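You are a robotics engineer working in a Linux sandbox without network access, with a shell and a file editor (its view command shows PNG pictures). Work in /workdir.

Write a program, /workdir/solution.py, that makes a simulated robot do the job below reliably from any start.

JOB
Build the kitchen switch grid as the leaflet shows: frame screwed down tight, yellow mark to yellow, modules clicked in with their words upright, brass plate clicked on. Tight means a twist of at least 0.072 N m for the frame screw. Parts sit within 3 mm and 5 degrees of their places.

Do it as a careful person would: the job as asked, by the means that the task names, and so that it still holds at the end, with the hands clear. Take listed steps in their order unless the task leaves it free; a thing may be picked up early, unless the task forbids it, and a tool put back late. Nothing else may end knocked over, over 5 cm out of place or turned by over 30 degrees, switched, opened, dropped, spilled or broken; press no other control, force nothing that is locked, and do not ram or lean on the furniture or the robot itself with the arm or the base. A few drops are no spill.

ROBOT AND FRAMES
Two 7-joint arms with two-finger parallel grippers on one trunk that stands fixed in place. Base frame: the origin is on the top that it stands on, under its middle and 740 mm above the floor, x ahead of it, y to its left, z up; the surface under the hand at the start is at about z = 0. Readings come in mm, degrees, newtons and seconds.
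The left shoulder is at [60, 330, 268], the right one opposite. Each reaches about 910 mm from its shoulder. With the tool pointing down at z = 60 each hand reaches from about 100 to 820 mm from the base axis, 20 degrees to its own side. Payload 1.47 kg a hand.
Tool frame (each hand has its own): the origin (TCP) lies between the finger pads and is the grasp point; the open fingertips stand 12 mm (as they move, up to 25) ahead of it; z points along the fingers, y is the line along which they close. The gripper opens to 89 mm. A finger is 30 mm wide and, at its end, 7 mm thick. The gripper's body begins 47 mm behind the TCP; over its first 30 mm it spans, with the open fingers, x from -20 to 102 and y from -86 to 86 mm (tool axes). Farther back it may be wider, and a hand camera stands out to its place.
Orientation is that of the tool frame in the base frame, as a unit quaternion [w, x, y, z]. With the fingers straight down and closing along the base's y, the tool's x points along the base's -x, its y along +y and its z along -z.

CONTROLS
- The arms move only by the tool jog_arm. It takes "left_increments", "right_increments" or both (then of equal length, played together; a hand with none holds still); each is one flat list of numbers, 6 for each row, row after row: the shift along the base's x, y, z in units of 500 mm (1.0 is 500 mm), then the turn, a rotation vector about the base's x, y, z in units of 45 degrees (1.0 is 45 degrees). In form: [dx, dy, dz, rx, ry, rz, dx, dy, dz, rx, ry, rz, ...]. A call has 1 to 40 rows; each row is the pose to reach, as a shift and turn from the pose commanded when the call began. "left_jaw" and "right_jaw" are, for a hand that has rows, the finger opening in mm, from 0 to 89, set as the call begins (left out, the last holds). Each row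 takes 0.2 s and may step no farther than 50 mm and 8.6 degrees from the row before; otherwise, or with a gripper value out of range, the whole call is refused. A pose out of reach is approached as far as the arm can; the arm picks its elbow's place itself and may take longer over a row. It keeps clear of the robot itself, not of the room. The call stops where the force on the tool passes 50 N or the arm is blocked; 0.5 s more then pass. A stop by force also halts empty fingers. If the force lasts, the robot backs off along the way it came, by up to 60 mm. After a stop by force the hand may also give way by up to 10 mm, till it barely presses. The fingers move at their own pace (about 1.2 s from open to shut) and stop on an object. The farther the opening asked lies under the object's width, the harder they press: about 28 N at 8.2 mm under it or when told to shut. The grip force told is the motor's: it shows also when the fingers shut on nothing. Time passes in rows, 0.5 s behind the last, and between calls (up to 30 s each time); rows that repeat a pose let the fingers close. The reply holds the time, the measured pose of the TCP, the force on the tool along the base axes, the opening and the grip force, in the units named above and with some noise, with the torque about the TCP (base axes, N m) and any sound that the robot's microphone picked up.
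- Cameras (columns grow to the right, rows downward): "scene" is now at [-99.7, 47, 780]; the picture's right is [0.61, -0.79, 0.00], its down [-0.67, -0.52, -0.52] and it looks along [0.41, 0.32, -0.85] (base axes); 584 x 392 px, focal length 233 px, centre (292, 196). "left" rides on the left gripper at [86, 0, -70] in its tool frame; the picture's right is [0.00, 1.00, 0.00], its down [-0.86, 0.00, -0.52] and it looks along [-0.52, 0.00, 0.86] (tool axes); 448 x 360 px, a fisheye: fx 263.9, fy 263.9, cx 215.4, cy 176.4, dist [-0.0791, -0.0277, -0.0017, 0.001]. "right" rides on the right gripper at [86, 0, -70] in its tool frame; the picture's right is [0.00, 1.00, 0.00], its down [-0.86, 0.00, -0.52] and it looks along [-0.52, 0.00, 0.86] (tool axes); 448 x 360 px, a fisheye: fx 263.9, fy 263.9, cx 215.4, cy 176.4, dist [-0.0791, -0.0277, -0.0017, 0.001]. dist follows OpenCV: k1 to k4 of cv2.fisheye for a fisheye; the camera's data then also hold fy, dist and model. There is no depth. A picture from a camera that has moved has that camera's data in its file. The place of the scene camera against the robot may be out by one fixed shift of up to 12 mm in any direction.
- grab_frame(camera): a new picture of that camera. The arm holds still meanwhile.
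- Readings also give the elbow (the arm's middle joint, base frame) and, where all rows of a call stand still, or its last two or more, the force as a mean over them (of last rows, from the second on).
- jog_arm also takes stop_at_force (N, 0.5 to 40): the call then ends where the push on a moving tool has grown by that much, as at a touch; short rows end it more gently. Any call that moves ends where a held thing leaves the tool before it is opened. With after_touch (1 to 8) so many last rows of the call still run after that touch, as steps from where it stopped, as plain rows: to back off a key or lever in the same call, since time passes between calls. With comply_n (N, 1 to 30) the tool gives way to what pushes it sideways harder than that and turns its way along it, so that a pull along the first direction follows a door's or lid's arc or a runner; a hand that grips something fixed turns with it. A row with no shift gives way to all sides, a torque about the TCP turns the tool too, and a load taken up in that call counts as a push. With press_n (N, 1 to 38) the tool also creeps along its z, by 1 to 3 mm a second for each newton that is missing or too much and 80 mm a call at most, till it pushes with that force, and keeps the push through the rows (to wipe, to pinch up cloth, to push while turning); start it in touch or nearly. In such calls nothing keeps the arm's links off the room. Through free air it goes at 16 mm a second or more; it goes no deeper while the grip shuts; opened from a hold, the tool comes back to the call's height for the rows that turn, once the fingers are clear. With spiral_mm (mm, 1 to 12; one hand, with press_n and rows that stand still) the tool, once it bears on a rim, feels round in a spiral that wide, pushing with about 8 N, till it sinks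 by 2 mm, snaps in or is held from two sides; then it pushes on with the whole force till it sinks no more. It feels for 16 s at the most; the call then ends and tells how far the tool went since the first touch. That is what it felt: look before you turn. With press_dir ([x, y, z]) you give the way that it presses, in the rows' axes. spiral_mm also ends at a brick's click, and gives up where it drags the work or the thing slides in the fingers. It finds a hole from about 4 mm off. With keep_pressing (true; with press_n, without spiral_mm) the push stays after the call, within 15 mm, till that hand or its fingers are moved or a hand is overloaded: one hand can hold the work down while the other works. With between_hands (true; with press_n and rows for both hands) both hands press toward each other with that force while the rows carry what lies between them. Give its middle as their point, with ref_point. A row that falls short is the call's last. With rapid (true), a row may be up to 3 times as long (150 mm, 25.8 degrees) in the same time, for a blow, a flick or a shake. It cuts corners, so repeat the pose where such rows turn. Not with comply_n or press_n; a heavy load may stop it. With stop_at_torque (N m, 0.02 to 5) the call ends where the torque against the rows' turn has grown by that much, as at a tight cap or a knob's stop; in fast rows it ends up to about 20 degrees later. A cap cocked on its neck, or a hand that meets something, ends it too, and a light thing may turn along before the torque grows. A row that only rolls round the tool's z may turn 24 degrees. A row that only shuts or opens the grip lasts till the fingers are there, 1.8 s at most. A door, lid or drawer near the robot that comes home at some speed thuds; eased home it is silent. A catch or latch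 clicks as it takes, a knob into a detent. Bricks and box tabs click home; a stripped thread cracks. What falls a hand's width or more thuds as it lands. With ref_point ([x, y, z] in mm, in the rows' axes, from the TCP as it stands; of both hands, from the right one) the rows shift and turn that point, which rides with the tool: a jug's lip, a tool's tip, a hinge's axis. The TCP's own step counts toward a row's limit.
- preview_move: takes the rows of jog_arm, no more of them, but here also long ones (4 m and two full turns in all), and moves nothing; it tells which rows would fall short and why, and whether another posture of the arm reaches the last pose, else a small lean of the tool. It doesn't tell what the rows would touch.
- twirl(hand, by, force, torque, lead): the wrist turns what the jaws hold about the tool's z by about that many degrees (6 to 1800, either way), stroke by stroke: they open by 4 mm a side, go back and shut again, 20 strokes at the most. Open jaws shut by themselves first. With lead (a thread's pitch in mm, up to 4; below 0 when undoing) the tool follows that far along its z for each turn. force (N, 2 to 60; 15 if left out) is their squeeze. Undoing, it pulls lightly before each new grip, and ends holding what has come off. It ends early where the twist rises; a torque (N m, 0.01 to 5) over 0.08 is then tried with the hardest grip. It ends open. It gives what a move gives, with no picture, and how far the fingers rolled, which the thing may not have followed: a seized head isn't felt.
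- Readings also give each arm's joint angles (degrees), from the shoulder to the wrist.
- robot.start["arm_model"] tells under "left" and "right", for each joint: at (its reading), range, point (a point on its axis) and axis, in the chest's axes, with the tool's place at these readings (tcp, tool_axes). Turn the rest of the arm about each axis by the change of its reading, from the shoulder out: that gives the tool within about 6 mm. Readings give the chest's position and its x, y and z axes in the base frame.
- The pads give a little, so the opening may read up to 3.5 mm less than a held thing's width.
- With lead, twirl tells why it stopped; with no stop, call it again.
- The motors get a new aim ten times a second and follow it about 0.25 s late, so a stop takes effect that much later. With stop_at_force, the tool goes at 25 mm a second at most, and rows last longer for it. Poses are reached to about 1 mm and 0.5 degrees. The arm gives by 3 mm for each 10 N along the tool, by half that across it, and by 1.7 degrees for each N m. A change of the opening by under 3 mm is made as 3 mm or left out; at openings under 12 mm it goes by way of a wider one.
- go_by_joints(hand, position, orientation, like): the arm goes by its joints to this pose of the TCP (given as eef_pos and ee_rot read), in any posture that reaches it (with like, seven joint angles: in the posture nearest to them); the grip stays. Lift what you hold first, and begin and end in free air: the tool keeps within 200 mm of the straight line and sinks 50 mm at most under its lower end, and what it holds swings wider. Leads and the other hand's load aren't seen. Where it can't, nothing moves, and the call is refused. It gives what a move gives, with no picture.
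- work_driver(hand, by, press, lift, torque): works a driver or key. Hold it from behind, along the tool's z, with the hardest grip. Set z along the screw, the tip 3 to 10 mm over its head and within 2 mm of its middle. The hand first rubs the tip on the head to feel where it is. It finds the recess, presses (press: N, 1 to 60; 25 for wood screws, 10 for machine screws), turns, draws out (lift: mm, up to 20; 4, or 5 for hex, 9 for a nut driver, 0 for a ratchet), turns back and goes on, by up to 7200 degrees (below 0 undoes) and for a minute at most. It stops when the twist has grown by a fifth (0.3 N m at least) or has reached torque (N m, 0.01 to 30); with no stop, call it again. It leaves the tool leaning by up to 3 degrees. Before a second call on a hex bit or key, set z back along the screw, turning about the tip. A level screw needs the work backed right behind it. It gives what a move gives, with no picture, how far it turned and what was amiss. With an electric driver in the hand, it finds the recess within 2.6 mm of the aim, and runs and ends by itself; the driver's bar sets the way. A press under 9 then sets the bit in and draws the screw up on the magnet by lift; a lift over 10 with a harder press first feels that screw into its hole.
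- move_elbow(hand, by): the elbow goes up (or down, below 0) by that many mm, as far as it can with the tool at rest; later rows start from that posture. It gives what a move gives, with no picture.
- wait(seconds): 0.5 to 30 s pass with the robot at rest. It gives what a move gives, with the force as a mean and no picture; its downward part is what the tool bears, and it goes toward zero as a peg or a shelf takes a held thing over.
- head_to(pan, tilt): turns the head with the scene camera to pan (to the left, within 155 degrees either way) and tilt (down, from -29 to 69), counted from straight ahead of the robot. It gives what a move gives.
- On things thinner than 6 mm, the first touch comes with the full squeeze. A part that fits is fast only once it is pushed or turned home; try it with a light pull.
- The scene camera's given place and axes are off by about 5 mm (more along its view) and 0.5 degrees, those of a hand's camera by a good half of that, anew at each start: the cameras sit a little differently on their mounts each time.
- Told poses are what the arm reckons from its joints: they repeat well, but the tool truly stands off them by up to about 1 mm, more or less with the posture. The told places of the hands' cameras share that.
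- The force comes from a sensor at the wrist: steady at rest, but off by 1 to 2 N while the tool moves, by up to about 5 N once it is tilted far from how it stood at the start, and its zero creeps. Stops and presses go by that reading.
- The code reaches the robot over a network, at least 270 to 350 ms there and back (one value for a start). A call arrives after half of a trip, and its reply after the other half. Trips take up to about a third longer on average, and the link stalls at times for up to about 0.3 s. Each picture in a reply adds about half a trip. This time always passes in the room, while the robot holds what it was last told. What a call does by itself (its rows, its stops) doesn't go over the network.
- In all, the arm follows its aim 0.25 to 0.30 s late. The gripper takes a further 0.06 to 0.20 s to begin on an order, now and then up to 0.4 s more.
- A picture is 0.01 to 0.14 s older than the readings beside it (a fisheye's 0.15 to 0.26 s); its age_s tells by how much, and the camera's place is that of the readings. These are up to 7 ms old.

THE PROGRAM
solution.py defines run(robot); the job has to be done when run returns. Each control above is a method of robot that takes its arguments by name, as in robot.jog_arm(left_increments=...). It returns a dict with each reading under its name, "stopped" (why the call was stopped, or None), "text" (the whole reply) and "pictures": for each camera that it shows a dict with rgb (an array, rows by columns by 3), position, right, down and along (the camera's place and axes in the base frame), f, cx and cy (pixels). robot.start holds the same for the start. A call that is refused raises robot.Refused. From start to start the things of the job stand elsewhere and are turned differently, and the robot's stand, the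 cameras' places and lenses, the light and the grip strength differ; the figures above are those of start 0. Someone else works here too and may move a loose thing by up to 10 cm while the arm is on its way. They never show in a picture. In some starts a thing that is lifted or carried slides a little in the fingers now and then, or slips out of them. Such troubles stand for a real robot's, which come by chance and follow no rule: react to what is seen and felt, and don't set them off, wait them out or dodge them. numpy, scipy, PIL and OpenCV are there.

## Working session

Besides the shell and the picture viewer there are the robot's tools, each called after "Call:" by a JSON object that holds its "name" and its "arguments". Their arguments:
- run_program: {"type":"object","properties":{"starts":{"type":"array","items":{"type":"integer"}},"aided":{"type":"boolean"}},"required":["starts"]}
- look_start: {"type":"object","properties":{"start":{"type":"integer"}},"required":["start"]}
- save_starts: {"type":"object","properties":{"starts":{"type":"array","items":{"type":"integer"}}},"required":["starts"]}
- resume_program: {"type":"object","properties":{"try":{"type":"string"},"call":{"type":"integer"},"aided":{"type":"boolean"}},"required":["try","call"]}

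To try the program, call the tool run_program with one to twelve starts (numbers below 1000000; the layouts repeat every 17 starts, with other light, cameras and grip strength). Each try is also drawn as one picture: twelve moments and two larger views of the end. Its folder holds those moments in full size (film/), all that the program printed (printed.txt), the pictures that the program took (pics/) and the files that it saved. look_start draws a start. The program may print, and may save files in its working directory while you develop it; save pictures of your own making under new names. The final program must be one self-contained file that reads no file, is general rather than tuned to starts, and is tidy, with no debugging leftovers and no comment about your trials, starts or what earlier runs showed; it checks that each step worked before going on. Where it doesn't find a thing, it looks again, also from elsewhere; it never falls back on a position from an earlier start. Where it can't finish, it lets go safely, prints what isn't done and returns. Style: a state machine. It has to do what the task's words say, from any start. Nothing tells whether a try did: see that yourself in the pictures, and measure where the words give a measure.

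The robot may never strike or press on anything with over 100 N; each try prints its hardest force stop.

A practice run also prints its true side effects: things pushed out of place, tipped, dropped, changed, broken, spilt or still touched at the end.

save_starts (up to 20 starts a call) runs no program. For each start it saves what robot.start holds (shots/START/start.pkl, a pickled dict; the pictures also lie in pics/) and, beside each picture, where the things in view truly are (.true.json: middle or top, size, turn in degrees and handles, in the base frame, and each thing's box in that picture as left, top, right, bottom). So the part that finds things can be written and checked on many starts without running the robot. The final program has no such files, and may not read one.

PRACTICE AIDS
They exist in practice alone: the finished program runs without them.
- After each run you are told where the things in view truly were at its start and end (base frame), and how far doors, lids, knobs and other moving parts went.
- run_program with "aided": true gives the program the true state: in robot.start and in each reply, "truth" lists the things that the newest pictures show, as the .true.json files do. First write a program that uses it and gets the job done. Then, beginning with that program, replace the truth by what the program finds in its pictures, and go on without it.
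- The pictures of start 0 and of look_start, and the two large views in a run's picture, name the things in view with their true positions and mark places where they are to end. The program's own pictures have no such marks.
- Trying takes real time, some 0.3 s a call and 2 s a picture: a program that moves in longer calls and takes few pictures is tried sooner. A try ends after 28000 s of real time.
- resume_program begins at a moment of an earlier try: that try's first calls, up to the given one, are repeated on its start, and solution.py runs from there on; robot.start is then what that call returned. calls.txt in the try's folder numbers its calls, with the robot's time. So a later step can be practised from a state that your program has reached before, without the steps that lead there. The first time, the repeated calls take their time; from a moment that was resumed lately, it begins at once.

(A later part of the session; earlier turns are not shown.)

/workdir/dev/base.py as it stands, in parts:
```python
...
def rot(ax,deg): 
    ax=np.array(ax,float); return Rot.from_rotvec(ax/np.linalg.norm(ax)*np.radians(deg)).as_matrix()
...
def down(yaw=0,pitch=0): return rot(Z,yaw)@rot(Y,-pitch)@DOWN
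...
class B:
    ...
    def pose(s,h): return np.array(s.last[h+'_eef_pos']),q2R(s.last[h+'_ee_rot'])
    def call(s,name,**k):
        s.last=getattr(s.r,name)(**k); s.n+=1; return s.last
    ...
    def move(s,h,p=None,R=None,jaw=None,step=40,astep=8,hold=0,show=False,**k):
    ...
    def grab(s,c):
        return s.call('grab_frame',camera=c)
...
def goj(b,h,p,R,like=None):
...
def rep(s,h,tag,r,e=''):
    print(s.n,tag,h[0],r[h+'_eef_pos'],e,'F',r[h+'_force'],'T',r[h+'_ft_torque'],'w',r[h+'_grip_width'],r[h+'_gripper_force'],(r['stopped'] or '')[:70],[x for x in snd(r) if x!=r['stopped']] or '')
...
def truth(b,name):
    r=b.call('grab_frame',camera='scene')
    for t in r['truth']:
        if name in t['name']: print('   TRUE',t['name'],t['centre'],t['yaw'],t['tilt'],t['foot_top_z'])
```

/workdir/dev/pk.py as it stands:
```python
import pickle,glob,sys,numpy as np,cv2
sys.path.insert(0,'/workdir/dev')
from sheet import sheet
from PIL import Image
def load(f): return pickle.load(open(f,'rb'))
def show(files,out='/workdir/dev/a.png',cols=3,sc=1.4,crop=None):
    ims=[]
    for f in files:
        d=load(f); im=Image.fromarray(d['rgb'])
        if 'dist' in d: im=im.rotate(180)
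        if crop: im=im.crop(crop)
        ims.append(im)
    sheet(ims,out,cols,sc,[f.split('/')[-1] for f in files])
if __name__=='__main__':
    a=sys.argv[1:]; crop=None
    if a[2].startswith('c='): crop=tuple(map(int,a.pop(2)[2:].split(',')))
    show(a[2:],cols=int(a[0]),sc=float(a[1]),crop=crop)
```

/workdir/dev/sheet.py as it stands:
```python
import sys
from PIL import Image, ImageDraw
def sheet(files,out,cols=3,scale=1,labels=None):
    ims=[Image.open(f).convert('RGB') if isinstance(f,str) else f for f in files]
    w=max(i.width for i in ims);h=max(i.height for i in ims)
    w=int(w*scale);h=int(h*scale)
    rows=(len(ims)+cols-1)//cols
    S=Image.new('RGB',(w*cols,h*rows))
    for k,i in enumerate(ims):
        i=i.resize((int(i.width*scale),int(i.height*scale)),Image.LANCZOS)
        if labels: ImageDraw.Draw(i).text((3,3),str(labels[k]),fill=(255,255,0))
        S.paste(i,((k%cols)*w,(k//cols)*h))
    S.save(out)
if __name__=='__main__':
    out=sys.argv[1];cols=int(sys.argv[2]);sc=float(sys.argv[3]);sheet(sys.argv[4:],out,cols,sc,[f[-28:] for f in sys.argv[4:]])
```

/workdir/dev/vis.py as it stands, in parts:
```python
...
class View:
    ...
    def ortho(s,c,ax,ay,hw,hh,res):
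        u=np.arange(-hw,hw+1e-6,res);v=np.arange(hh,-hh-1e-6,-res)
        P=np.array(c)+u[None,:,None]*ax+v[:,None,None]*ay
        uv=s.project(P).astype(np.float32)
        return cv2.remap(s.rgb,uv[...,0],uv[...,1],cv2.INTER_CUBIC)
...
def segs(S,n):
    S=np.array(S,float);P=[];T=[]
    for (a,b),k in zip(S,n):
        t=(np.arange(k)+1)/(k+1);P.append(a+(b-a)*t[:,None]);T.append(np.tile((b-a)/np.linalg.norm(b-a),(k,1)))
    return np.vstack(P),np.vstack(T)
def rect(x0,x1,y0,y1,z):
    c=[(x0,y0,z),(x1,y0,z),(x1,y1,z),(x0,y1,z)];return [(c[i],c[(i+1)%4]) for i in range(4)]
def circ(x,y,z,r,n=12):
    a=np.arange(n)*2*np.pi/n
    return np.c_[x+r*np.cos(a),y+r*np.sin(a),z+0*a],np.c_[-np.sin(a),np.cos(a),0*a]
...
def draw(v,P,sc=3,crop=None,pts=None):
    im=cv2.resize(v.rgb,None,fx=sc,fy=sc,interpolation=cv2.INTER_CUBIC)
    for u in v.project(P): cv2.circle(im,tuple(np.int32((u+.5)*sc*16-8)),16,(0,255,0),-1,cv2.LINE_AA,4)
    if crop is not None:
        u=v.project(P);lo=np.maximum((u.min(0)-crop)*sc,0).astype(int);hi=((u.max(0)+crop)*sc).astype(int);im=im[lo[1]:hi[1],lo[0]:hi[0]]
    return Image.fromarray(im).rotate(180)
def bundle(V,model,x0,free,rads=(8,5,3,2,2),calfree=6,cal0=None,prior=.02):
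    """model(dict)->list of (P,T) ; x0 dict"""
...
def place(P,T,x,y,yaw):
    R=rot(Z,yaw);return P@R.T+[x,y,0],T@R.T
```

View /workdir/dev/a.png

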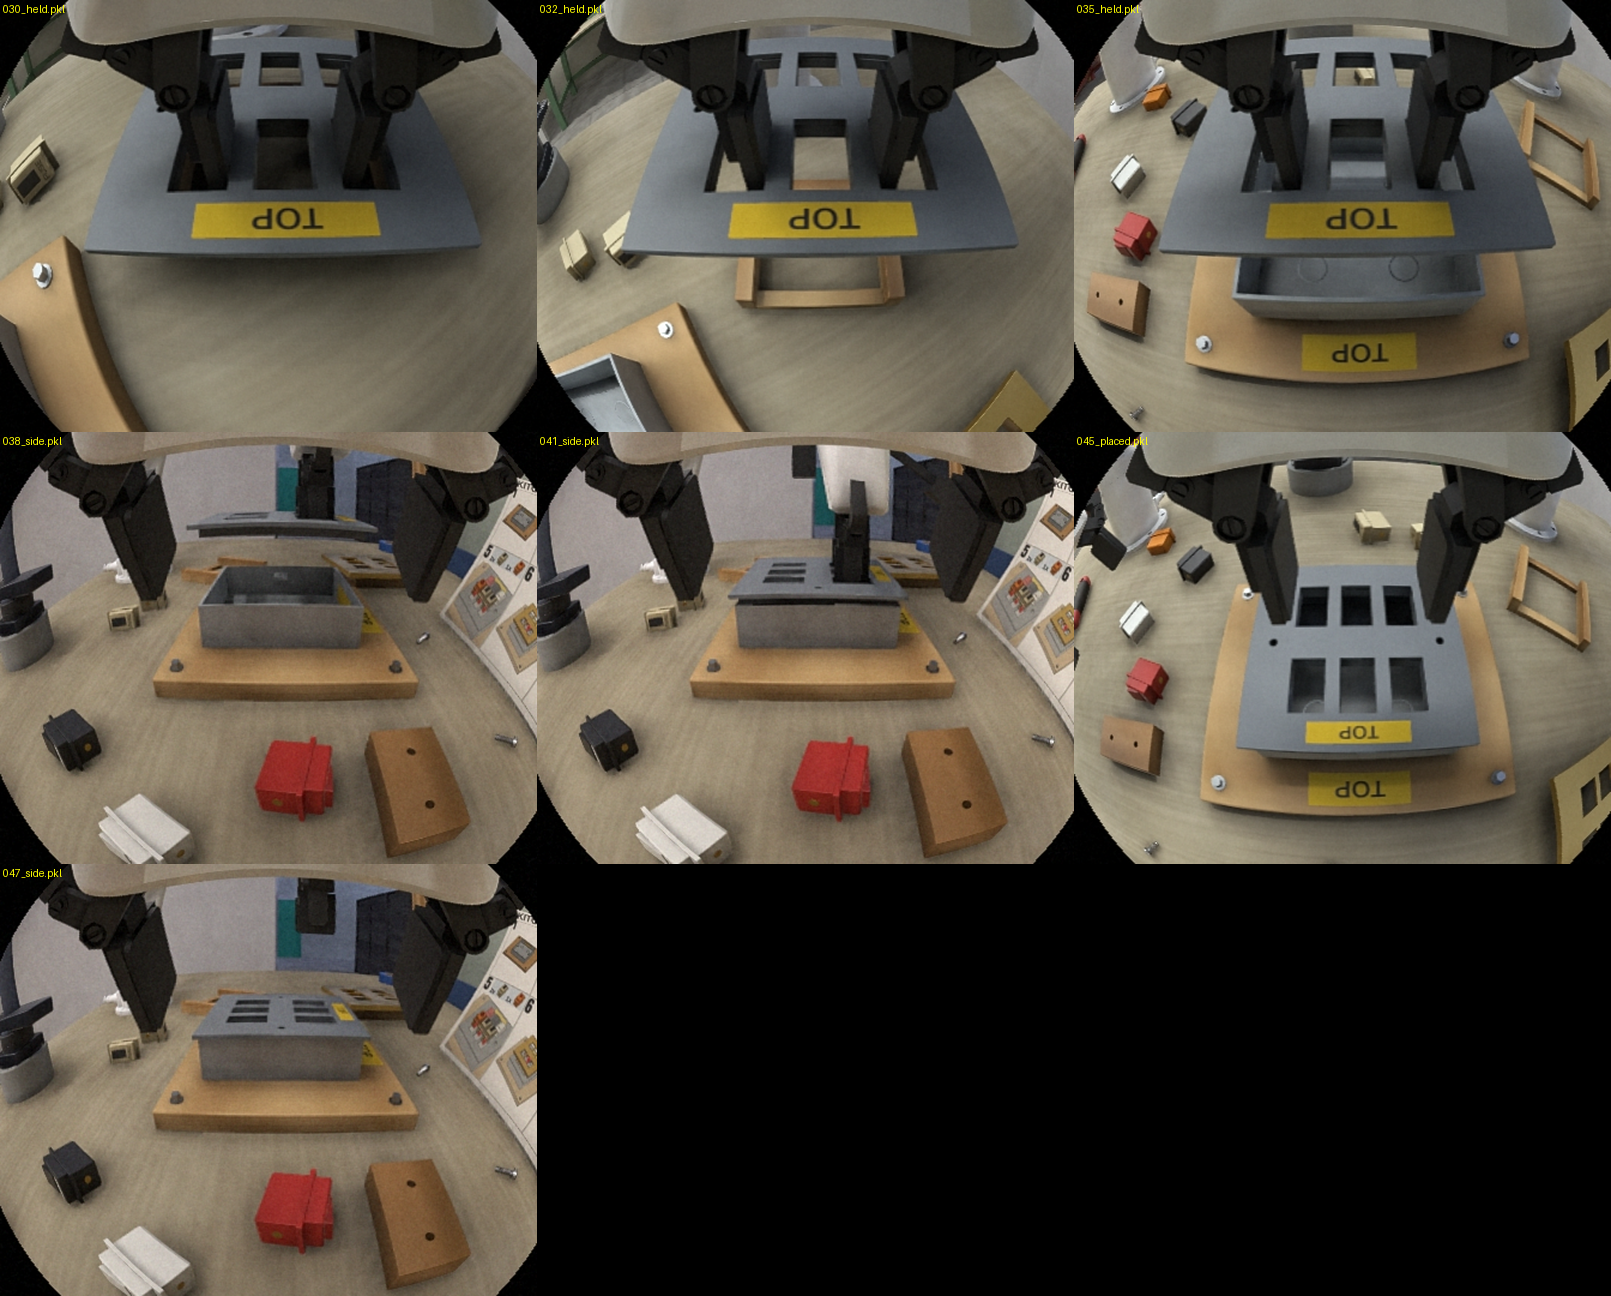

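```bash
cd /workdir/dev; cat > t3.py <<'E'
from vis import *
V=[View(load(f)) for f in sorted(glob.glob('../runs/004_start1/*box.pkl'))]
def box(m,v):
    a=m['a'];i=m['i']
    S=rect(-a,a,-a,a,m['z'])+rect(m['bx0'],m['bx1'],m['by0'],m['by1'],m['bz'])
    P,T=segs(S,[14]*8);L=[(P,T)]
    for s in(-1,1):
        L.append(circ(s*m['hx'],0,m['lz'],2.,8))
    return place(np.vstack([l[0] for l in L]),np.vstack([l[1] for l in L]),m['x'],m['y'],m['yaw'])
x0=dict(x=339.5,y=50.6,yaw=-90,a=67.3,i=67,z=58,bx0=-118,bx1=121,by0=-101,by1=107,bz=18,hx=56,lz=50)
x,cal=bundle(V,box,x0,['x','y','bx0','bx1','by0','by1','bz','lz','a','hx'],(5,3,2,1.5,1.5),cal0=np.load('calR.npy'))
np.save('calR.npy',cal)
def module(m,v):
    B=[(m['bw'],m['bl'],m['b0'],0),(m['fw'],m['fl'],0,m['ft']),(m['hw'],m['hl'],m['ft'],m['ht'])]
    a=np.radians(m['yaw']);t=np.radians(m['tilt'])
    ez=np.array([np.cos(a)*np.cos(t),np.sin(a)*np.cos(t),np.sin(t)]);ey=np.array([-np.sin(a),np.cos(a),0]);ex=np.cross(ey,ez)
    R=np.c_[ex,ey,ez];o=np.array([m['x'],m['y'],m['z']])
    S=[]
    for w,l,z0,z1 in B:
        r0=rect(-w,w,-l,l,z0);r1=rect(-w,w,-l,l,z1);S+=r0+r1+[(p[0],q[0]) for p,q in zip(r0,r1)]
    P,T=segs(S,[6]*len(S))
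    if not hasattr(v,'vis'):
        c=(v.pos-o)@R;D=c-P;D/=np.linalg.norm(D,axis=1)[:,None];vis=np.ones(len(P),bool)
        for w,l,z0,z1 in B:
            lo=np.array([-w,-l,z0])+.15;hi=np.array([w,l,z1])-.15;t0=(lo-P)/D;t1=(hi-P)/D
            vis&=~(np.minimum(t0,t1).max(1)<np.maximum(t0,t1).min(1))|(np.maximum(t0,t1).min(1)<0)
        v.vis=vis
    return P[v.vis]@R.T+o,T[v.vis]@R.T
V=[View(load(f),cal) for f in sorted(glob.glob('../runs/004_start1/*oven.pkl'))]
m=dict(x=354,y=-154,z=13,yaw=-14,tilt=7,bw=10.3,bl=17.8,b0=-22,fw=13,fl=21,ft=2.4,hw=11.3,hl=15.8,ht=12)
m,_=bundle(V,module,m,['x','y','z','yaw','tilt'],(6,4,3),calfree=0,cal0=cal)
for v in V: del v.vis
m,_=bundle(V,module,m,list(m),(2.5,2,1.5,1.5),calfree=0,cal0=cal)
ims=[draw(v,module(m,v)[0],4,12) for v in V]
for f in sorted(glob.glob('../runs/004_start1/*screw.pkl')):
    ims.append(Image.fromarray(View(load(f),cal).ortho([501,34,3.5],-Y,X,20,20,.1)))
ims.append(Image.fromarray(View(load('../runs/005_start1/047_side.pkl'),cal).ortho([517,-137,3.5],-Y,X,20,20,.1)))
sheet(ims,'a.png',4)
E
python3 t3.py
```

```text
{'x': 339.42, 'y': 50.97, 'bx0': -117.98, 'bx1': 121.71, 'by0': -101.76, 'by1': 108.01, 'bz': 17.17, 'lz': 45.51, 'a': 67.77, 'hx': 58.72} cal [ 2.98  1.75  1.69  0.08 -0.08 -0.18  0.    0.    0.  ] med 0.189 inl 0.93
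{'x': 351.02, 'y': -154.0, 'z': 13.67, 'yaw': -13.44, 'tilt': 6.34} cal [ 2.98  1.75  1.69  0.08 -0.08 -0.18  0.    0.    0.  ] med 0.462 inl 0.69
{'x': 350.48, 'y': -153.89, 'z': 13.89, 'yaw': -13.36, 'tilt': 5.64, 'bw': 9.9, 'bl': 18.08, 'b0': -21.47, 'fw': 12.79, 'fl': 20.82, 'ft': 2.85, 'hw': 11.14, 'hl': 15.94, 'ht': 12.44} cal [ 2.98  1.75  1.69  0.08 -0.08 -0.18  0.    0.    0.  ] med 0.295 inl 0.83
```

View /workdir/dev/a.png

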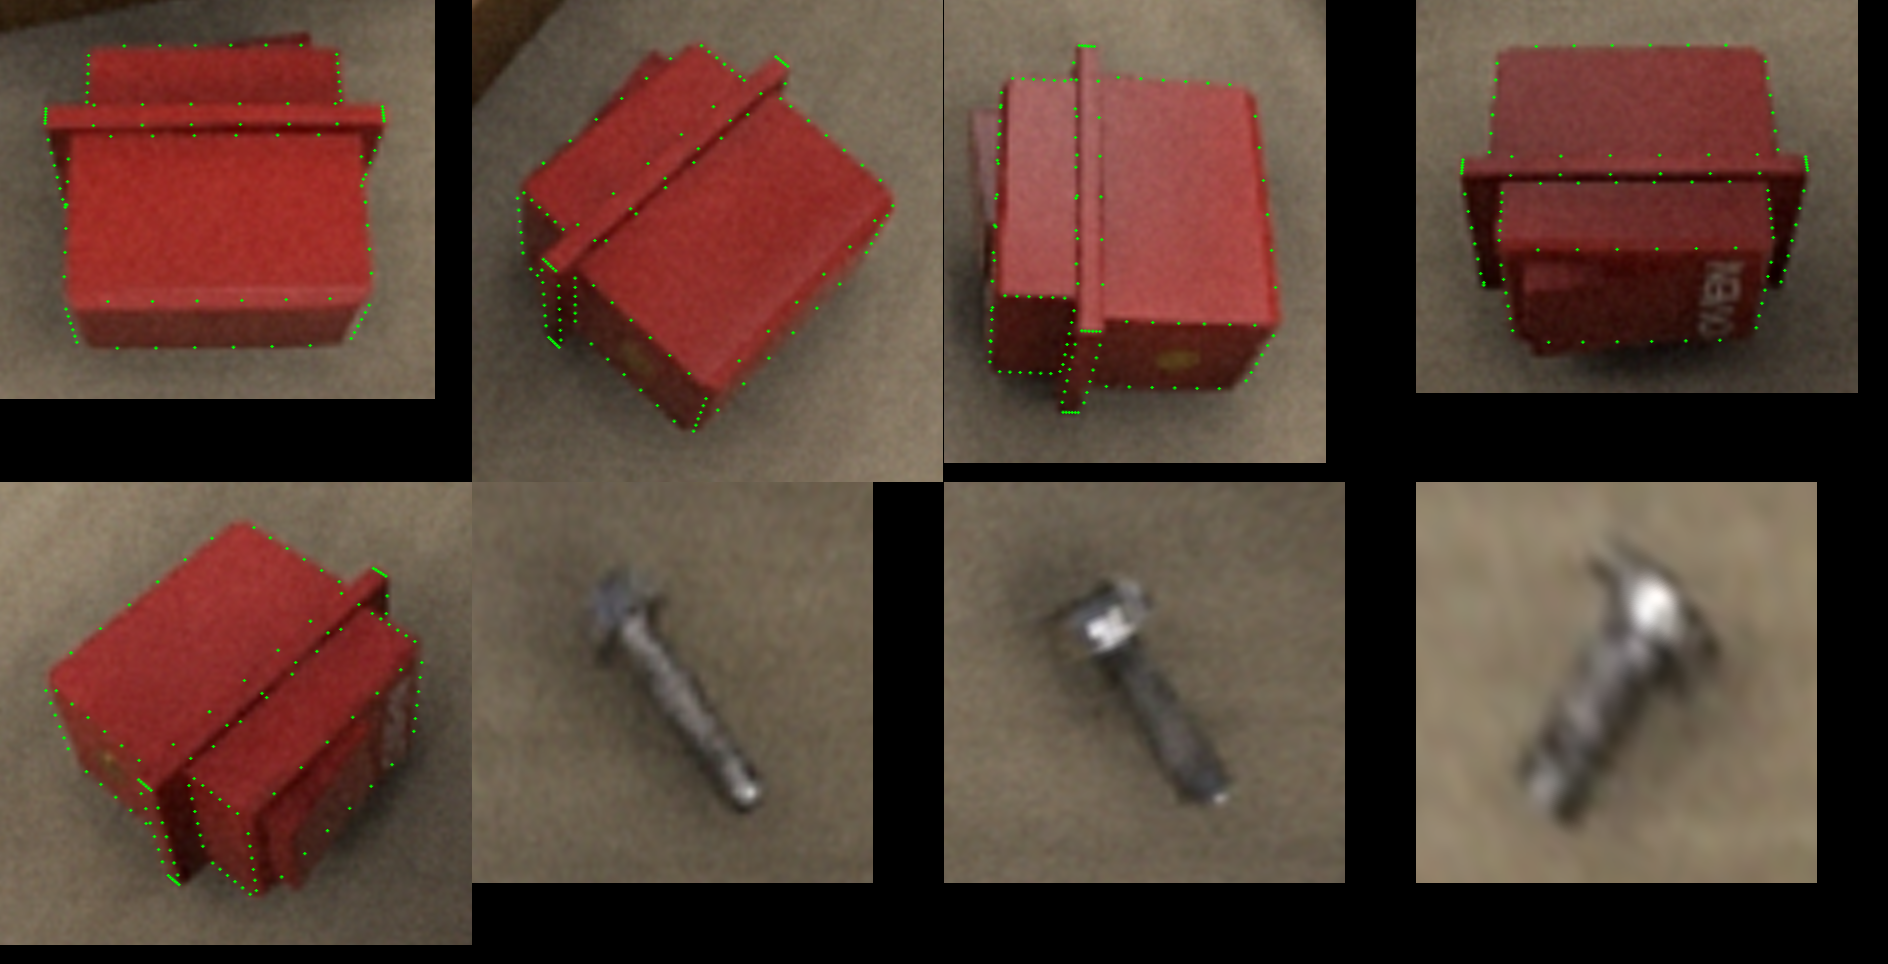

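```bash
cd /workdir; cat >> dev/base.py <<'E'
def exact(b,h,p,R=None,tol=.25,n=3,**k):
    p=np.array(p,float); b.move(h,p,R,**k)
    for i in range(n):
        e=p-b.pose(h)[0]
        if np.linalg.norm(e)<tol: break
        b.move(h,d=e,tag='fix')
def fr(z,x):
    z=np.array(z,float);x=np.array(x,float);z/=np.linalg.norm(z);x/=np.linalg.norm(x);return np.c_[x,np.cross(z,x),z]
E
cat > dev/e4.py <<'E'
def run(robot):
    b=B(robot)
    goj(b,'left',[330,300,300],down(60))
    a=rot(Z,32)@X;c=np.array([500.2,33.8,0])
    g=c-9*a
    b.move('right',d=[0,0,80])
    goj(b,'right',g+[0,0,150],down(32))
    b.move('right',g+[0,0,50],jaw=16,hold=2);b.grab('right','pre')
    b.move('right',g+[0,0,28])
    b.move('right',g+[0,0,20],step=1,stop_at_force=2,tag='touch')
    b.move('right',d=[0,0,.5]);b.grab('right','pre')
    b.move('right',jaw=0,hold=5,tag='grip');b.grab('right','held')
    b.move('right',d=[0,0,130]);b.grab('right','held')
    H=np.array([300,-20,220.])
    RA=fr([0,1,-1],[0,-1,-1]);RB=fr([0,-1,-1],[0,1,-1])
    # H = underside of head
    goj(b,'right',H-RA@[-17,0,20.5],RA);b.grab('right','held')
    goj(b,'left',H-RB[:,2]*70,RB)
    b.move('left',jaw=22,hold=4);b.grab('left','B');b.grab('right','A')
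    exact(b,'left',H-RB[:,2]*34);b.grab('left','B');b.grab('right','A')
    exact(b,'left',H-RB[:,2]*24.3);b.grab('left','B');b.grab('right','A')
    b.move('left',jaw=0,hold=5,tag='Bgrip');b.grab('left','B')
    b.move('right',jaw=20,hold=4,tag='Aopen')
    b.move('right',d=-RA[:,2]*25);b.grab('left','B');b.grab('right','A');truth(b,'frame screw')
E
cat dev/base.py dev/e4.py > solution.py
```

```text
(no output)
```

Call:
{"name": "resume_program", "arguments": {"try": "005_start1", "call": 44, "aided": true}}

```text
start 1: the program ran to its end; ended at 143 s after 38 calls; force stops 0; side effects: gs screw1 is still touched; picture: runs/006_start1/film.png
truly, at the start (base frame, mm): grid frame middle [241.0, 287.0, 28.0], turned -120.0 degrees; frame screw middle [501.0, 34.0, 3.0], turned -77.0 degrees; frame screw middle [517.0, -137.0, 3.0], turned 74.0 degrees; oven switch middle [350.0, -153.0, 13.0], turned 166.0 degrees; hob switch middle [193.0, -143.0, 13.0], turned 61.0 degrees; fridge switch middle [274.0, -203.0, 13.0], turned 59.0 degrees; neon indicator middle [124.0, -232.0, 13.0], turned -4.0 degrees; fuse module middle [146.0, 70.0, 12.0], turned 107.0 degrees; fuse module middle [163.0, 138.0, 12.0], turned -167.0 degrees; brass cover plate middle [505.0, 286.0, 27.0], turned -80.0 degrees; batten rest middle [505.0, 286.0, 11.0], turned -80.0 degrees; screw block middle [415.0, -165.0, 10.0], turned -90.0 degrees; batten rest middle [241.0, 287.0, 11.0], turned -120.0 degrees; leaflet middle [655.0, -104.0, 133.0], turned -91.0 degrees; cross screwdriver middle [266.0, -390.0, 15.0], turned 17.0 degrees
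truly, at the end (base frame, mm): grid frame middle [340.0, 49.0, 56.0], turned -90.0 degrees; frame screw middle [300.0, -25.0, 214.0], turned -66.0 degrees; frame screw middle [517.0, -137.0, 3.0], turned 74.0 degrees; oven switch middle [350.0, -153.0, 13.0], turned 166.0 degrees; hob switch middle [193.0, -143.0, 13.0], turned 61.0 degrees; fridge switch middle [274.0, -203.0, 13.0], turned 59.0 degrees; neon indicator middle [124.0, -232.0, 13.0], turned -4.0 degrees; fuse module middle [146.0, 70.0, 12.0], turned 107.0 degrees; fuse module middle [163.0, 138.0, 12.0], turned -167.0 degrees; brass cover plate middle [505.0, 286.0, 27.0], turned -80.0 degrees; screw block middle [415.0, -165.0, 10.0], turned -90.0 degrees; batten rest middle [241.0, 287.0, 11.0], turned -120.0 degrees; leaflet middle [655.0, -104.0, 133.0], turned -91.0 degrees; cross screwdriver middle [266.0, -390.0, 15.0], turned 17.0 degrees; batten rest middle [505.0, 286.0, 11.0], turned -80.0 degrees
.3, 0.5, 0.5] T [-0.1, -0.04, -0.03] w 88.3 0.1  
3 goj right [492.6  29.  150. ] [493.0, 29.4, 150.0] like [  40.   22.    0.  102.    0.   57. -172.] got [  38.   22.    2.  101.   -1.   57. -172.] None 95.5
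4  r [492.1, 28.4, 50.1] [-0.5 -0.6  0.1] F [-0.2, 0.0, -0.1] T [-0.01, -0.02, 0.0] w 15.6 0.1  
6  r [492.3, 28.7, 28.4] [-0.3 -0.3  0.4] F [-0.1, 0.0, 0.0] T [0.0, -0.01, 0.0] w 15.6 0.0  
7 touch r [492.1, 28.7, 23.8] [-0.5 -0.3  3.8] F [-0.1, 0.0, 0.5] T [-0.02, 0.02, 0.0] w 15.6 0.1 stopped in row 6 (right hand): the force on the tool changed by as muc 
8  r [492.1, 28.7, 23.8] [ 0.   0.  -0.5] F [-0.1, 0.1, 0.2] T [-0.02, -0.01, 0.0] w 15.6 0.1  
10 grip r [491.9, 28.8, 24.3] [-0.2  0.1  0. ] F [0.4, 0.1, -0.1] T [-0.01, 0.06, 0.0] w 4.0 25.4  
12  r [492.0, 28.7, 154.0] [-0.1  0.  -0.3] F [-0.2, -0.2, -0.5] T [0.03, -0.03, 0.0] w 4.0 25.4  
14 goj right [300.  -46.5 222.5] [299.8, -45.8, 222.3] like [ 48. -36. -12. 161.  52.  36.  88.] got [ 49. -36. -12. 161.  52.  36.  88.] None 114.2
16 goj left [300.   29.5 269.5] [300.1, 29.6, 269.5] like [ 50. -38. -12. 156.  44.  39. 100.] got [ 48. -38.  -9. 156.  46.  40.  98.] None 120.0
17  l [300.0, 29.8, 269.3] [-0.1  0.2 -0.2] F [0.1, 0.3, 0.0] T [-0.03, 0.02, 0.0] w 21.6 0.1  
20  l [300.4, 3.8, 244.3] [ 0.4 -0.2  0.3] F [0.0, 0.4, -0.1] T [-0.06, 0.01, 0.01] w 21.6 0.0  
21 fix l [300.2, 3.9, 244.1] [ 0.6 -0.4  0.3] F [-0.3, 0.4, -0.2] T [-0.05, -0.02, 0.05] w 21.6 0.1  
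22 fix l [298.9, 4.7, 244.0] [-0.5  0.3  0.3] F [-0.2, 0.0, -0.3] T [-0.02, -0.01, 0.03] w 21.6 0.1  
23 fix l [300.7, 3.2, 243.7] [ 0.2 -0.6 -0.1] F [-0.1, 0.2, -0.2] T [-0.04, 0.0, 0.03] w 21.6 0.1  
26  l [299.7, -3.1, 236.7] [-0.3 -0.3 -0.5] F [0.1, 0.2, -0.2] T [-0.03, 0.01, 0.01] w 21.6 0.1  
27 fix l [300.7, -2.6, 237.8] [ 0.4 -0.1  0.1] F [0.1, 0.1, -0.1] T [-0.03, 0.02, 0.0] w 21.6 0.1  
28 fix l [299.5, -2.8, 236.5] [-0.1 -0.  -0.5] F [-0.1, -0.1, -0.3] T [-0.01, -0.01, 0.03] w 21.6 0.1  
29 fix l [299.6, -2.9, 237.5] [-0.5 -0.1 -0.2] F [0.1, 0.0, -0.3] T [-0.02, 0.01, 0.0] w 21.6 0.1  
32 Bgrip l [299.6, -2.9, 237.4] [-0.5 -0.1 -0.3] F [-0.1, -0.1, -0.4] T [-0.04, 0.01, 0.0] w 8.8 27.9  
34 Aopen r [300.0, -46.7, 222.2] [ 0.2 -0.9 -0.1] F [-0.5, 0.2, 1.0] T [-0.13, -0.06, -0.05] w 19.9 0.0  
35  r [300.0, -64.6, 240.1] [ 0.2 -1.1  0.1] F [-0.4, 0.2, 1.0] T [-0.13, -0.05, -0.05] w 19.9 0.0  
   TRUE frame screw [300.0, -25.0, 214.0] -66.0 38 [201.0, 227.0]
   TRUE frame screw [517.0, -137.0, 3.0] 74.0 83 [-4.0, 10.0]
```

```bash
cd /workdir; python3 dev/pk.py 5 2.4 c=150,40,310,220 runs/006_start1/*.pkl
```

```text
(no output)
```

View /workdir/dev/a.png

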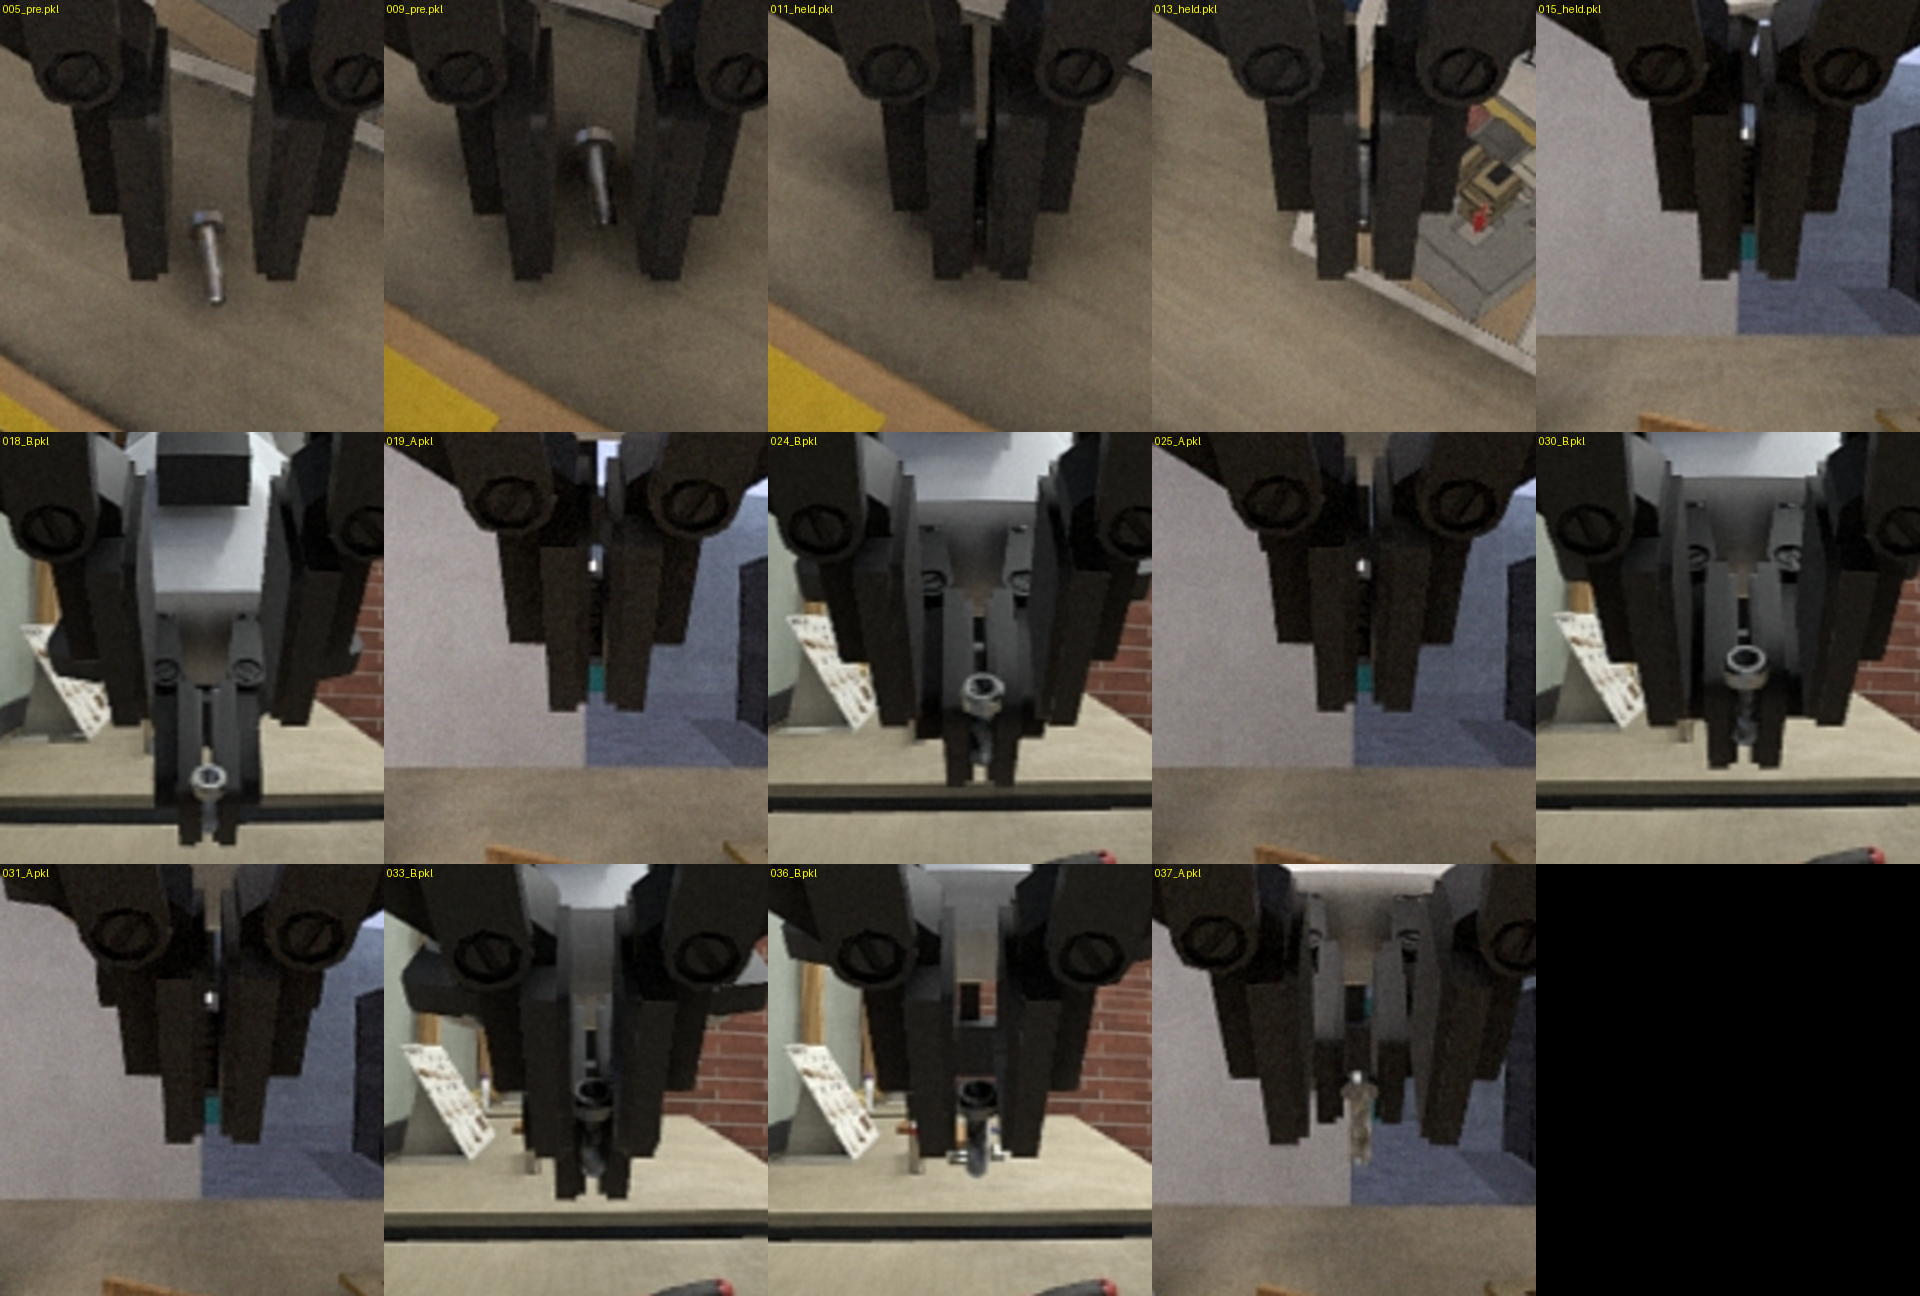

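```bash
cd /workdir; cat > dev/e5.py <<'E'
def run(robot):
    b=B(robot)
    H=np.array([300,-20,220.])
    RA=rot(X,7)@fr([0,1,-1],[0,-1,-1]);RB=fr([0,-1,-1],[0,1,-1])
    print(RA@[-np.cos(.122),0,-np.sin(.122)],RB[:,2])
    goj(b,'right',H-RA@[-17,0,20.5],RA)
    goj(b,'left',H-RB[:,2]*70,RB)
    b.move('left',H-RB[:,2]*34,jaw=22,hold=4);b.grab('left','B')
    b.move('left',H-RB[:,2]*24.3,step=2)
    b.move('left',jaw=0,hold=5,tag='Bgrip')
    b.move('right',jaw=20,hold=4,tag='Aopen')
    b.move('right',d=-RA[:,2]*25);b.grab('left','B');b.grab('right','A');truth(b,'frame screw')
    b.move('right',d=-RA[:,2]*100)
    h='left'
    hole=np.array([340,49.5-56,0])
    goj(b,h,hole+[0,0,160],down(-90))
    goj(b,'right',[340,-170,130],rot(X,30)@down(90));b.move('right',jaw=89,hold=4)
    b.move(h,hole+[0,0,110]);b.grab(h,'B');b.grab('right','side');truth(b,'frame screw')
    b.move(h,hole+[0,0,90],step=1,stop_at_force=2,tag='touch');b.grab('right','side');truth(b,'frame screw')
    r=b.move(h,hold=2,press_n=6,spiral_mm=3,tag='spiral');b.grab('right','side');truth(b,'frame screw')
    r=b.call('twirl',hand=h,by=720,force=15,lead=.7);rep(b,h,'twirl',r);b.grab('right','side');truth(b,'frame screw')
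E
cat dev/base.py dev/e5.py > solution.py; sed -n 55,62p runs/006_start1/calls.txt
```

```text
55 105.5 s grab_frame
56 107.4 s jog_arm
57 107.7 s grab_frame
58 114.2 s go_by_joints
59 114.6 s grab_frame
60 120.0 s go_by_joints
61 122.5 s jog_arm
62 122.8 s grab_frame
```

Call:
{"name": "resume_program", "arguments": {"try": "006_start1", "call": 56, "aided": true}}

```text
start 1: the program ran to its end; ended at 180 s after 28 calls; force stops 0; side effects: none; picture: runs/007_start1/film.png
truly, at the start (base frame, mm): grid frame middle [241.0, 287.0, 28.0], turned -120.0 degrees; frame screw middle [501.0, 34.0, 3.0], turned -77.0 degrees; frame screw middle [517.0, -137.0, 3.0], turned 74.0 degrees; oven switch middle [350.0, -153.0, 13.0], turned 166.0 degrees; hob switch middle [193.0, -143.0, 13.0], turned 61.0 degrees; fridge switch middle [274.0, -203.0, 13.0], turned 59.0 degrees; neon indicator middle [124.0, -232.0, 13.0], turned -4.0 degrees; fuse module middle [146.0, 70.0, 12.0], turned 107.0 degrees; fuse module middle [163.0, 138.0, 12.0], turned -167.0 degrees; brass cover plate middle [505.0, 286.0, 27.0], turned -80.0 degrees; batten rest middle [505.0, 286.0, 11.0], turned -80.0 degrees; screw block middle [415.0, -165.0, 10.0], turned -90.0 degrees; batten rest middle [241.0, 287.0, 11.0], turned -120.0 degrees; leaflet middle [655.0, -104.0, 133.0], turned -91.0 degrees; cross screwdriver middle [266.0, -390.0, 15.0], turned 17.0 degrees
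truly, at the end (base frame, mm): grid frame middle [340.0, 50.0, 56.0], turned -90.0 degrees; frame screw middle [335.0, -37.0, 21.0], turned 65.0 degrees; frame screw middle [517.0, -137.0, 3.0], turned 74.0 degrees; oven switch middle [350.0, -153.0, 13.0], turned 166.0 degrees; hob switch middle [193.0, -143.0, 13.0], turned 61.0 degrees; fridge switch middle [274.0, -203.0, 13.0], turned 59.0 degrees; neon indicator middle [124.0, -232.0, 13.0], turned -4.0 degrees; fuse module middle [146.0, 70.0, 12.0], turned 107.0 degrees; fuse module middle [163.0, 138.0, 12.0], turned -167.0 degrees; brass cover plate middle [505.0, 286.0, 27.0], turned -80.0 degrees; screw block middle [415.0, -165.0, 10.0], turned -90.0 degrees; cross screwdriver middle [266.0, -390.0, 15.0], turned 17.0 degrees; leaflet middle [655.0, -104.0, 133.0], turned -91.0 degrees; batten rest middle [241.0, 287.0, 11.0], turned -120.0 degrees; batten rest middle [505.0, 286.0, 11.0], turned -80.0 degrees
5.  -8. 162.  67.  40.  73.] None 113.7
2 goj left [300.   29.5 269.5] [300.2, 29.3, 269.2] like [ 50. -38. -12. 156.  44.  39. 100.] got [ 48. -38. -10. 156.  46.  40.  98.] None 119.0
3  l [299.8, 4.2, 244.3] [-0.2  0.2  0.3] F [0.0, -0.2, 0.0] T [0.03, 0.0, 0.02] w 21.6 0.2  
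5  l [300.0, -2.6, 236.8] [ 0.   0.2 -0.4] F [-0.1, 0.1, -0.1] T [-0.01, -0.01, 0.03] w 21.6 0.1  
6 Bgrip l [299.6, -2.5, 236.8] [-0.4  0.3 -0.4] F [-1.9, 0.1, 0.2] T [0.01, 0.04, -0.02] w 8.8 28.0  
7 Aopen r [300.1, -46.8, 219.8] [0.5 0.2 0. ] F [-0.8, 0.1, 0.6] T [-0.08, -0.08, -0.09] w 19.9 0.0  
8  r [300.4, -66.5, 234.3] [ 0.8  0.2 -0.9] F [-0.7, 0.0, 1.1] T [-0.13, -0.08, -0.1] w 19.9 0.1  
   TRUE frame screw [301.0, -24.0, 213.0] -69.0 31 [200.0, 227.0]
   TRUE frame screw [517.0, -137.0, 3.0] 74.0 83 [-4.0, 10.0]
12  r [299.4, -145.5, 295.9] [-0.2  0.  -0.9] F [-0.2, 0.6, 0.9] T [-0.15, -0.02, -0.03] w 19.9 0.0  
13 goj left [340.   -6.5 160. ] [340.5, -6.7, 160.3] like [ 50.  -1.   0. 130.  -0.  51. 140.] got [ 48.  -1.   3. 130.   0.  51. 140.] None 134.4
14 goj right [ 340 -170  130] [340.5, -170.2, 129.7] like [ 22. -24.  -6. 162.  42.  41.  74.] got [ 22. -24.  -7. 162.  42.  42.  73.] None 136.1
15  r [340.4, -170.1, 129.9] [-0.1  0.1  0.2] F [-0.5, 0.3, 0.9] T [-0.1, -0.08, -0.04] w 88.8 0.1  
16  l [339.6, -6.1, 109.8] [-0.4  0.4 -0.2] F [-0.3, -0.5, -0.3] T [0.08, -0.05, 0.0] w 8.8 27.7  
   TRUE frame screw [340.0, -4.0, 78.0] -71.0 14 [65.0, 91.0]
   TRUE frame screw [517.0, -137.0, 3.0] 74.0 83 [-4.0, 10.0]
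20 touch l [339.6, -6.2, 105.5] [-0.4  0.3 15.5] F [0.0, -0.3, 0.1] T [0.03, 0.0, 0.02] w 8.8 28.4 stopped in row 7 (left hand): the force on the tool changed by as much 
   TRUE frame screw [340.0, -4.0, 74.0] -71.0 14 [61.0, 87.0]
   TRUE frame screw [517.0, -137.0, 3.0] 74.0 83 [-4.0, 10.0]
23 spiral l [338.4, -12.7, 87.8] [ -1.2  -6.5 -17.7] F [-0.2, 0.4, 1.2] T [0.03, 0.02, 0.01] w 8.8 28.3 stopped in row 3 (left hand): it sank and bears again, or is held from ['the left tool went since the first touch: [-1.5, -5.7, -17.5]']
   TRUE frame screw [339.0, -4.0, 65.0] -23.0 83 [58.0, 73.0]
   TRUE frame screw [517.0, -137.0, 3.0] 74.0 83 [-4.0, 10.0]
26 twirl l [339.0, -13.9, 85.9]  F [0.1, -0.2, 0.0] T [0.04, 0.02, 0.01] w 0.0 22.7 the grip shut on nothing ['fingers rolled: 300.0', 'strokes: 2', 'stopped: the grip shut on nothing']
   TRUE frame screw [335.0, -37.0, 21.0] 65.0 83 [14.0, 29.0]
   TRUE frame screw [517.0, -137.0, 3.0] 74.0 83 [-4.0, 10.0]
```

```bash
cd /workdir; sed -i 's/RA=rot(X,7)/RA=rot(X,-7)/; s/hole=np.array(\[340,49.5-56,0\])/hole=np.array([340,50-56,0])/' dev/e5.py; python3 - <<'E'
s=open('/workdir/dev/e5.py').read()
i=s.index("    b.move(h,hole+[0,0,90]")
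s=s[:i]+"""    b.move(h,hole+[0,0,85],step=1,stop_at_force=1.5,tag='touch');b.grab('right','side');truth(b,'frame screw')
    b.move(h,hold=3,tag='rest')
"""
open('/workdir/dev/e5.py','w').write(s)
E
cat dev/base.py dev/e5.py > solution.py
```

```text
(no output)
```

Call:
{"name": "resume_program", "arguments": {"try": "006_start1", "call": 56, "aided": true}}

```text
start 1: the program ran to its end; ended at 147 s after 23 calls; force stops 0; side effects: gs screw1 is still touched; picture: runs/008_start1/film.png
truly, at the start (base frame, mm): grid frame middle [241.0, 287.0, 28.0], turned -120.0 degrees; frame screw middle [501.0, 34.0, 3.0], turned -77.0 degrees; frame screw middle [517.0, -137.0, 3.0], turned 74.0 degrees; oven switch middle [350.0, -153.0, 13.0], turned 166.0 degrees; hob switch middle [193.0, -143.0, 13.0], turned 61.0 degrees; fridge switch middle [274.0, -203.0, 13.0], turned 59.0 degrees; neon indicator middle [124.0, -232.0, 13.0], turned -4.0 degrees; fuse module middle [146.0, 70.0, 12.0], turned 107.0 degrees; fuse module middle [163.0, 138.0, 12.0], turned -167.0 degrees; brass cover plate middle [505.0, 286.0, 27.0], turned -80.0 degrees; batten rest middle [505.0, 286.0, 11.0], turned -80.0 degrees; screw block middle [415.0, -165.0, 10.0], turned -90.0 degrees; batten rest middle [241.0, 287.0, 11.0], turned -120.0 degrees; leaflet middle [655.0, -104.0, 133.0], turned -91.0 degrees; cross screwdriver middle [266.0, -390.0, 15.0], turned 17.0 degrees
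truly, at the end (base frame, mm): grid frame middle [340.0, 49.0, 56.0], turned -90.0 degrees; frame screw middle [341.0, -5.0, 74.0], turned -67.0 degrees; frame screw middle [517.0, -137.0, 3.0], turned 74.0 degrees; oven switch middle [350.0, -153.0, 13.0], turned 166.0 degrees; hob switch middle [193.0, -143.0, 13.0], turned 61.0 degrees; fridge switch middle [274.0, -203.0, 13.0], turned 59.0 degrees; neon indicator middle [124.0, -232.0, 13.0], turned -4.0 degrees; fuse module middle [146.0, 70.0, 12.0], turned 107.0 degrees; fuse module middle [163.0, 138.0, 12.0], turned -167.0 degrees; brass cover plate middle [505.0, 286.0, 27.0], turned -80.0 degrees; screw block middle [415.0, -165.0, 10.0], turned -90.0 degrees; cross screwdriver middle [266.0, -390.0, 15.0], turned 17.0 degrees; leaflet middle [655.0, -104.0, 133.0], turned -91.0 degrees; batten rest middle [241.0, 287.0, 11.0], turned -120.0 degrees; batten rest middle [505.0, 286.0, 11.0], turned -80.0 degrees
[0.         0.70722913 0.70698441] [ 0.         -0.70710678 -0.70710678]
1 goj right [300.  -46.  225.7] [299.8, -45.9, 225.9] like [ 48. -35. -10. 159.  40.  38. 101.] got [ 46. -35.  -8. 158.  42.  38.  99.] None 113.8
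2 goj left [300.   29.5 269.5] [299.7, 29.3, 269.1] like [ 50. -38. -12. 156.  44.  39. 100.] got [ 48. -38. -10. 156.  46.  40.  98.] None 119.0
3  l [300.7, 4.1, 244.0] [ 0.7  0.1 -0. ] F [-0.1, -0.2, 0.1] T [0.04, 0.0, 0.03] w 21.6 0.2  
5  l [300.5, -2.9, 237.5] [ 0.5 -0.1  0.3] F [-0.2, 0.3, -0.2] T [-0.05, -0.02, 0.04] w 21.6 0.0  
6 Bgrip l [300.0, -2.7, 237.5] [0.  0.1 0.3] F [-1.6, 0.6, 0.2] T [0.0, 0.01, 0.01] w 8.8 27.7  
7 Aopen r [300.1, -46.1, 225.3] [ 0.3 -0.2 -0.6] F [-0.6, 0.4, 0.5] T [-0.09, -0.08, -0.06] w 19.9 0.1  
8  r [300.2, -61.8, 245.4] [ 0.4 -0.5 -0.2] F [-0.5, 0.6, 0.8] T [-0.15, -0.07, -0.06] w 19.9 0.1  
   TRUE frame screw [301.0, -25.0, 214.0] -60.0 45 [201.0, 226.0]
   TRUE frame screw [517.0, -137.0, 3.0] 74.0 83 [-4.0, 10.0]
12  r [300.0, -123.6, 324.0] [ 0.2 -0.7 -0.4] F [-0.2, 0.2, 1.0] T [-0.11, -0.04, -0.03] w 19.9 0.0  
13 goj left [340  -6 160] [340.0, -6.2, 159.8] like [ 50.  -1.   0. 130.  -0.  51. 140.] got [ 48.  -1.   3. 130.  -0.  51. 140.] None 134.8
14 goj right [ 340 -170  130] [340.2, -170.0, 129.6] like [ 22. -24.  -6. 162.  42.  41.  74.] got [ 22. -24.  -6. 162.  42.  41.  73.] None 136.5
15  r [339.9, -170.0, 129.5] [-0.3  0.  -0.1] F [-0.6, 0.1, 1.2] T [-0.1, -0.08, -0.05] w 88.8 0.0  
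16  l [339.8, -5.7, 109.9] [-0.2  0.3 -0.1] F [-0.1, -0.3, 0.0] T [0.04, -0.02, 0.01] w 8.8 28.2  
   TRUE frame screw [341.0, -4.0, 78.0] -67.0 0 [66.0, 90.0]
   TRUE frame screw [517.0, -137.0, 3.0] 74.0 83 [-4.0, 10.0]
20 touch l [340.0, -5.7, 106.5] [ 0.   0.3 21.5] F [-0.2, 0.0, 0.4] T [0.01, -0.04, 0.01] w 8.8 28.1 stopped in row 6 (left hand): the force on the tool changed by as much 
   TRUE frame screw [341.0, -5.0, 74.0] -67.0 0 [62.0, 86.0]
   TRUE frame screw [517.0, -137.0, 3.0] 74.0 83 [-4.0, 10.0]
23 rest l [340.1, -5.8, 106.5] [ 0.1 -0.1  0. ] F [-0.2, -0.1, 0.0] T [0.02, -0.03, 0.0] w 8.8 28.3
```

```bash
cd /workdir; python3 dev/pk.py 3 3 c=130,40,330,220 runs/008_start1/*.pkl; tail -3 runs/008_start1/calls.txt
```

```text
77 144.5 s grab_frame
78 145.0 s grab_frame
79 146.9 s jog_arm
```

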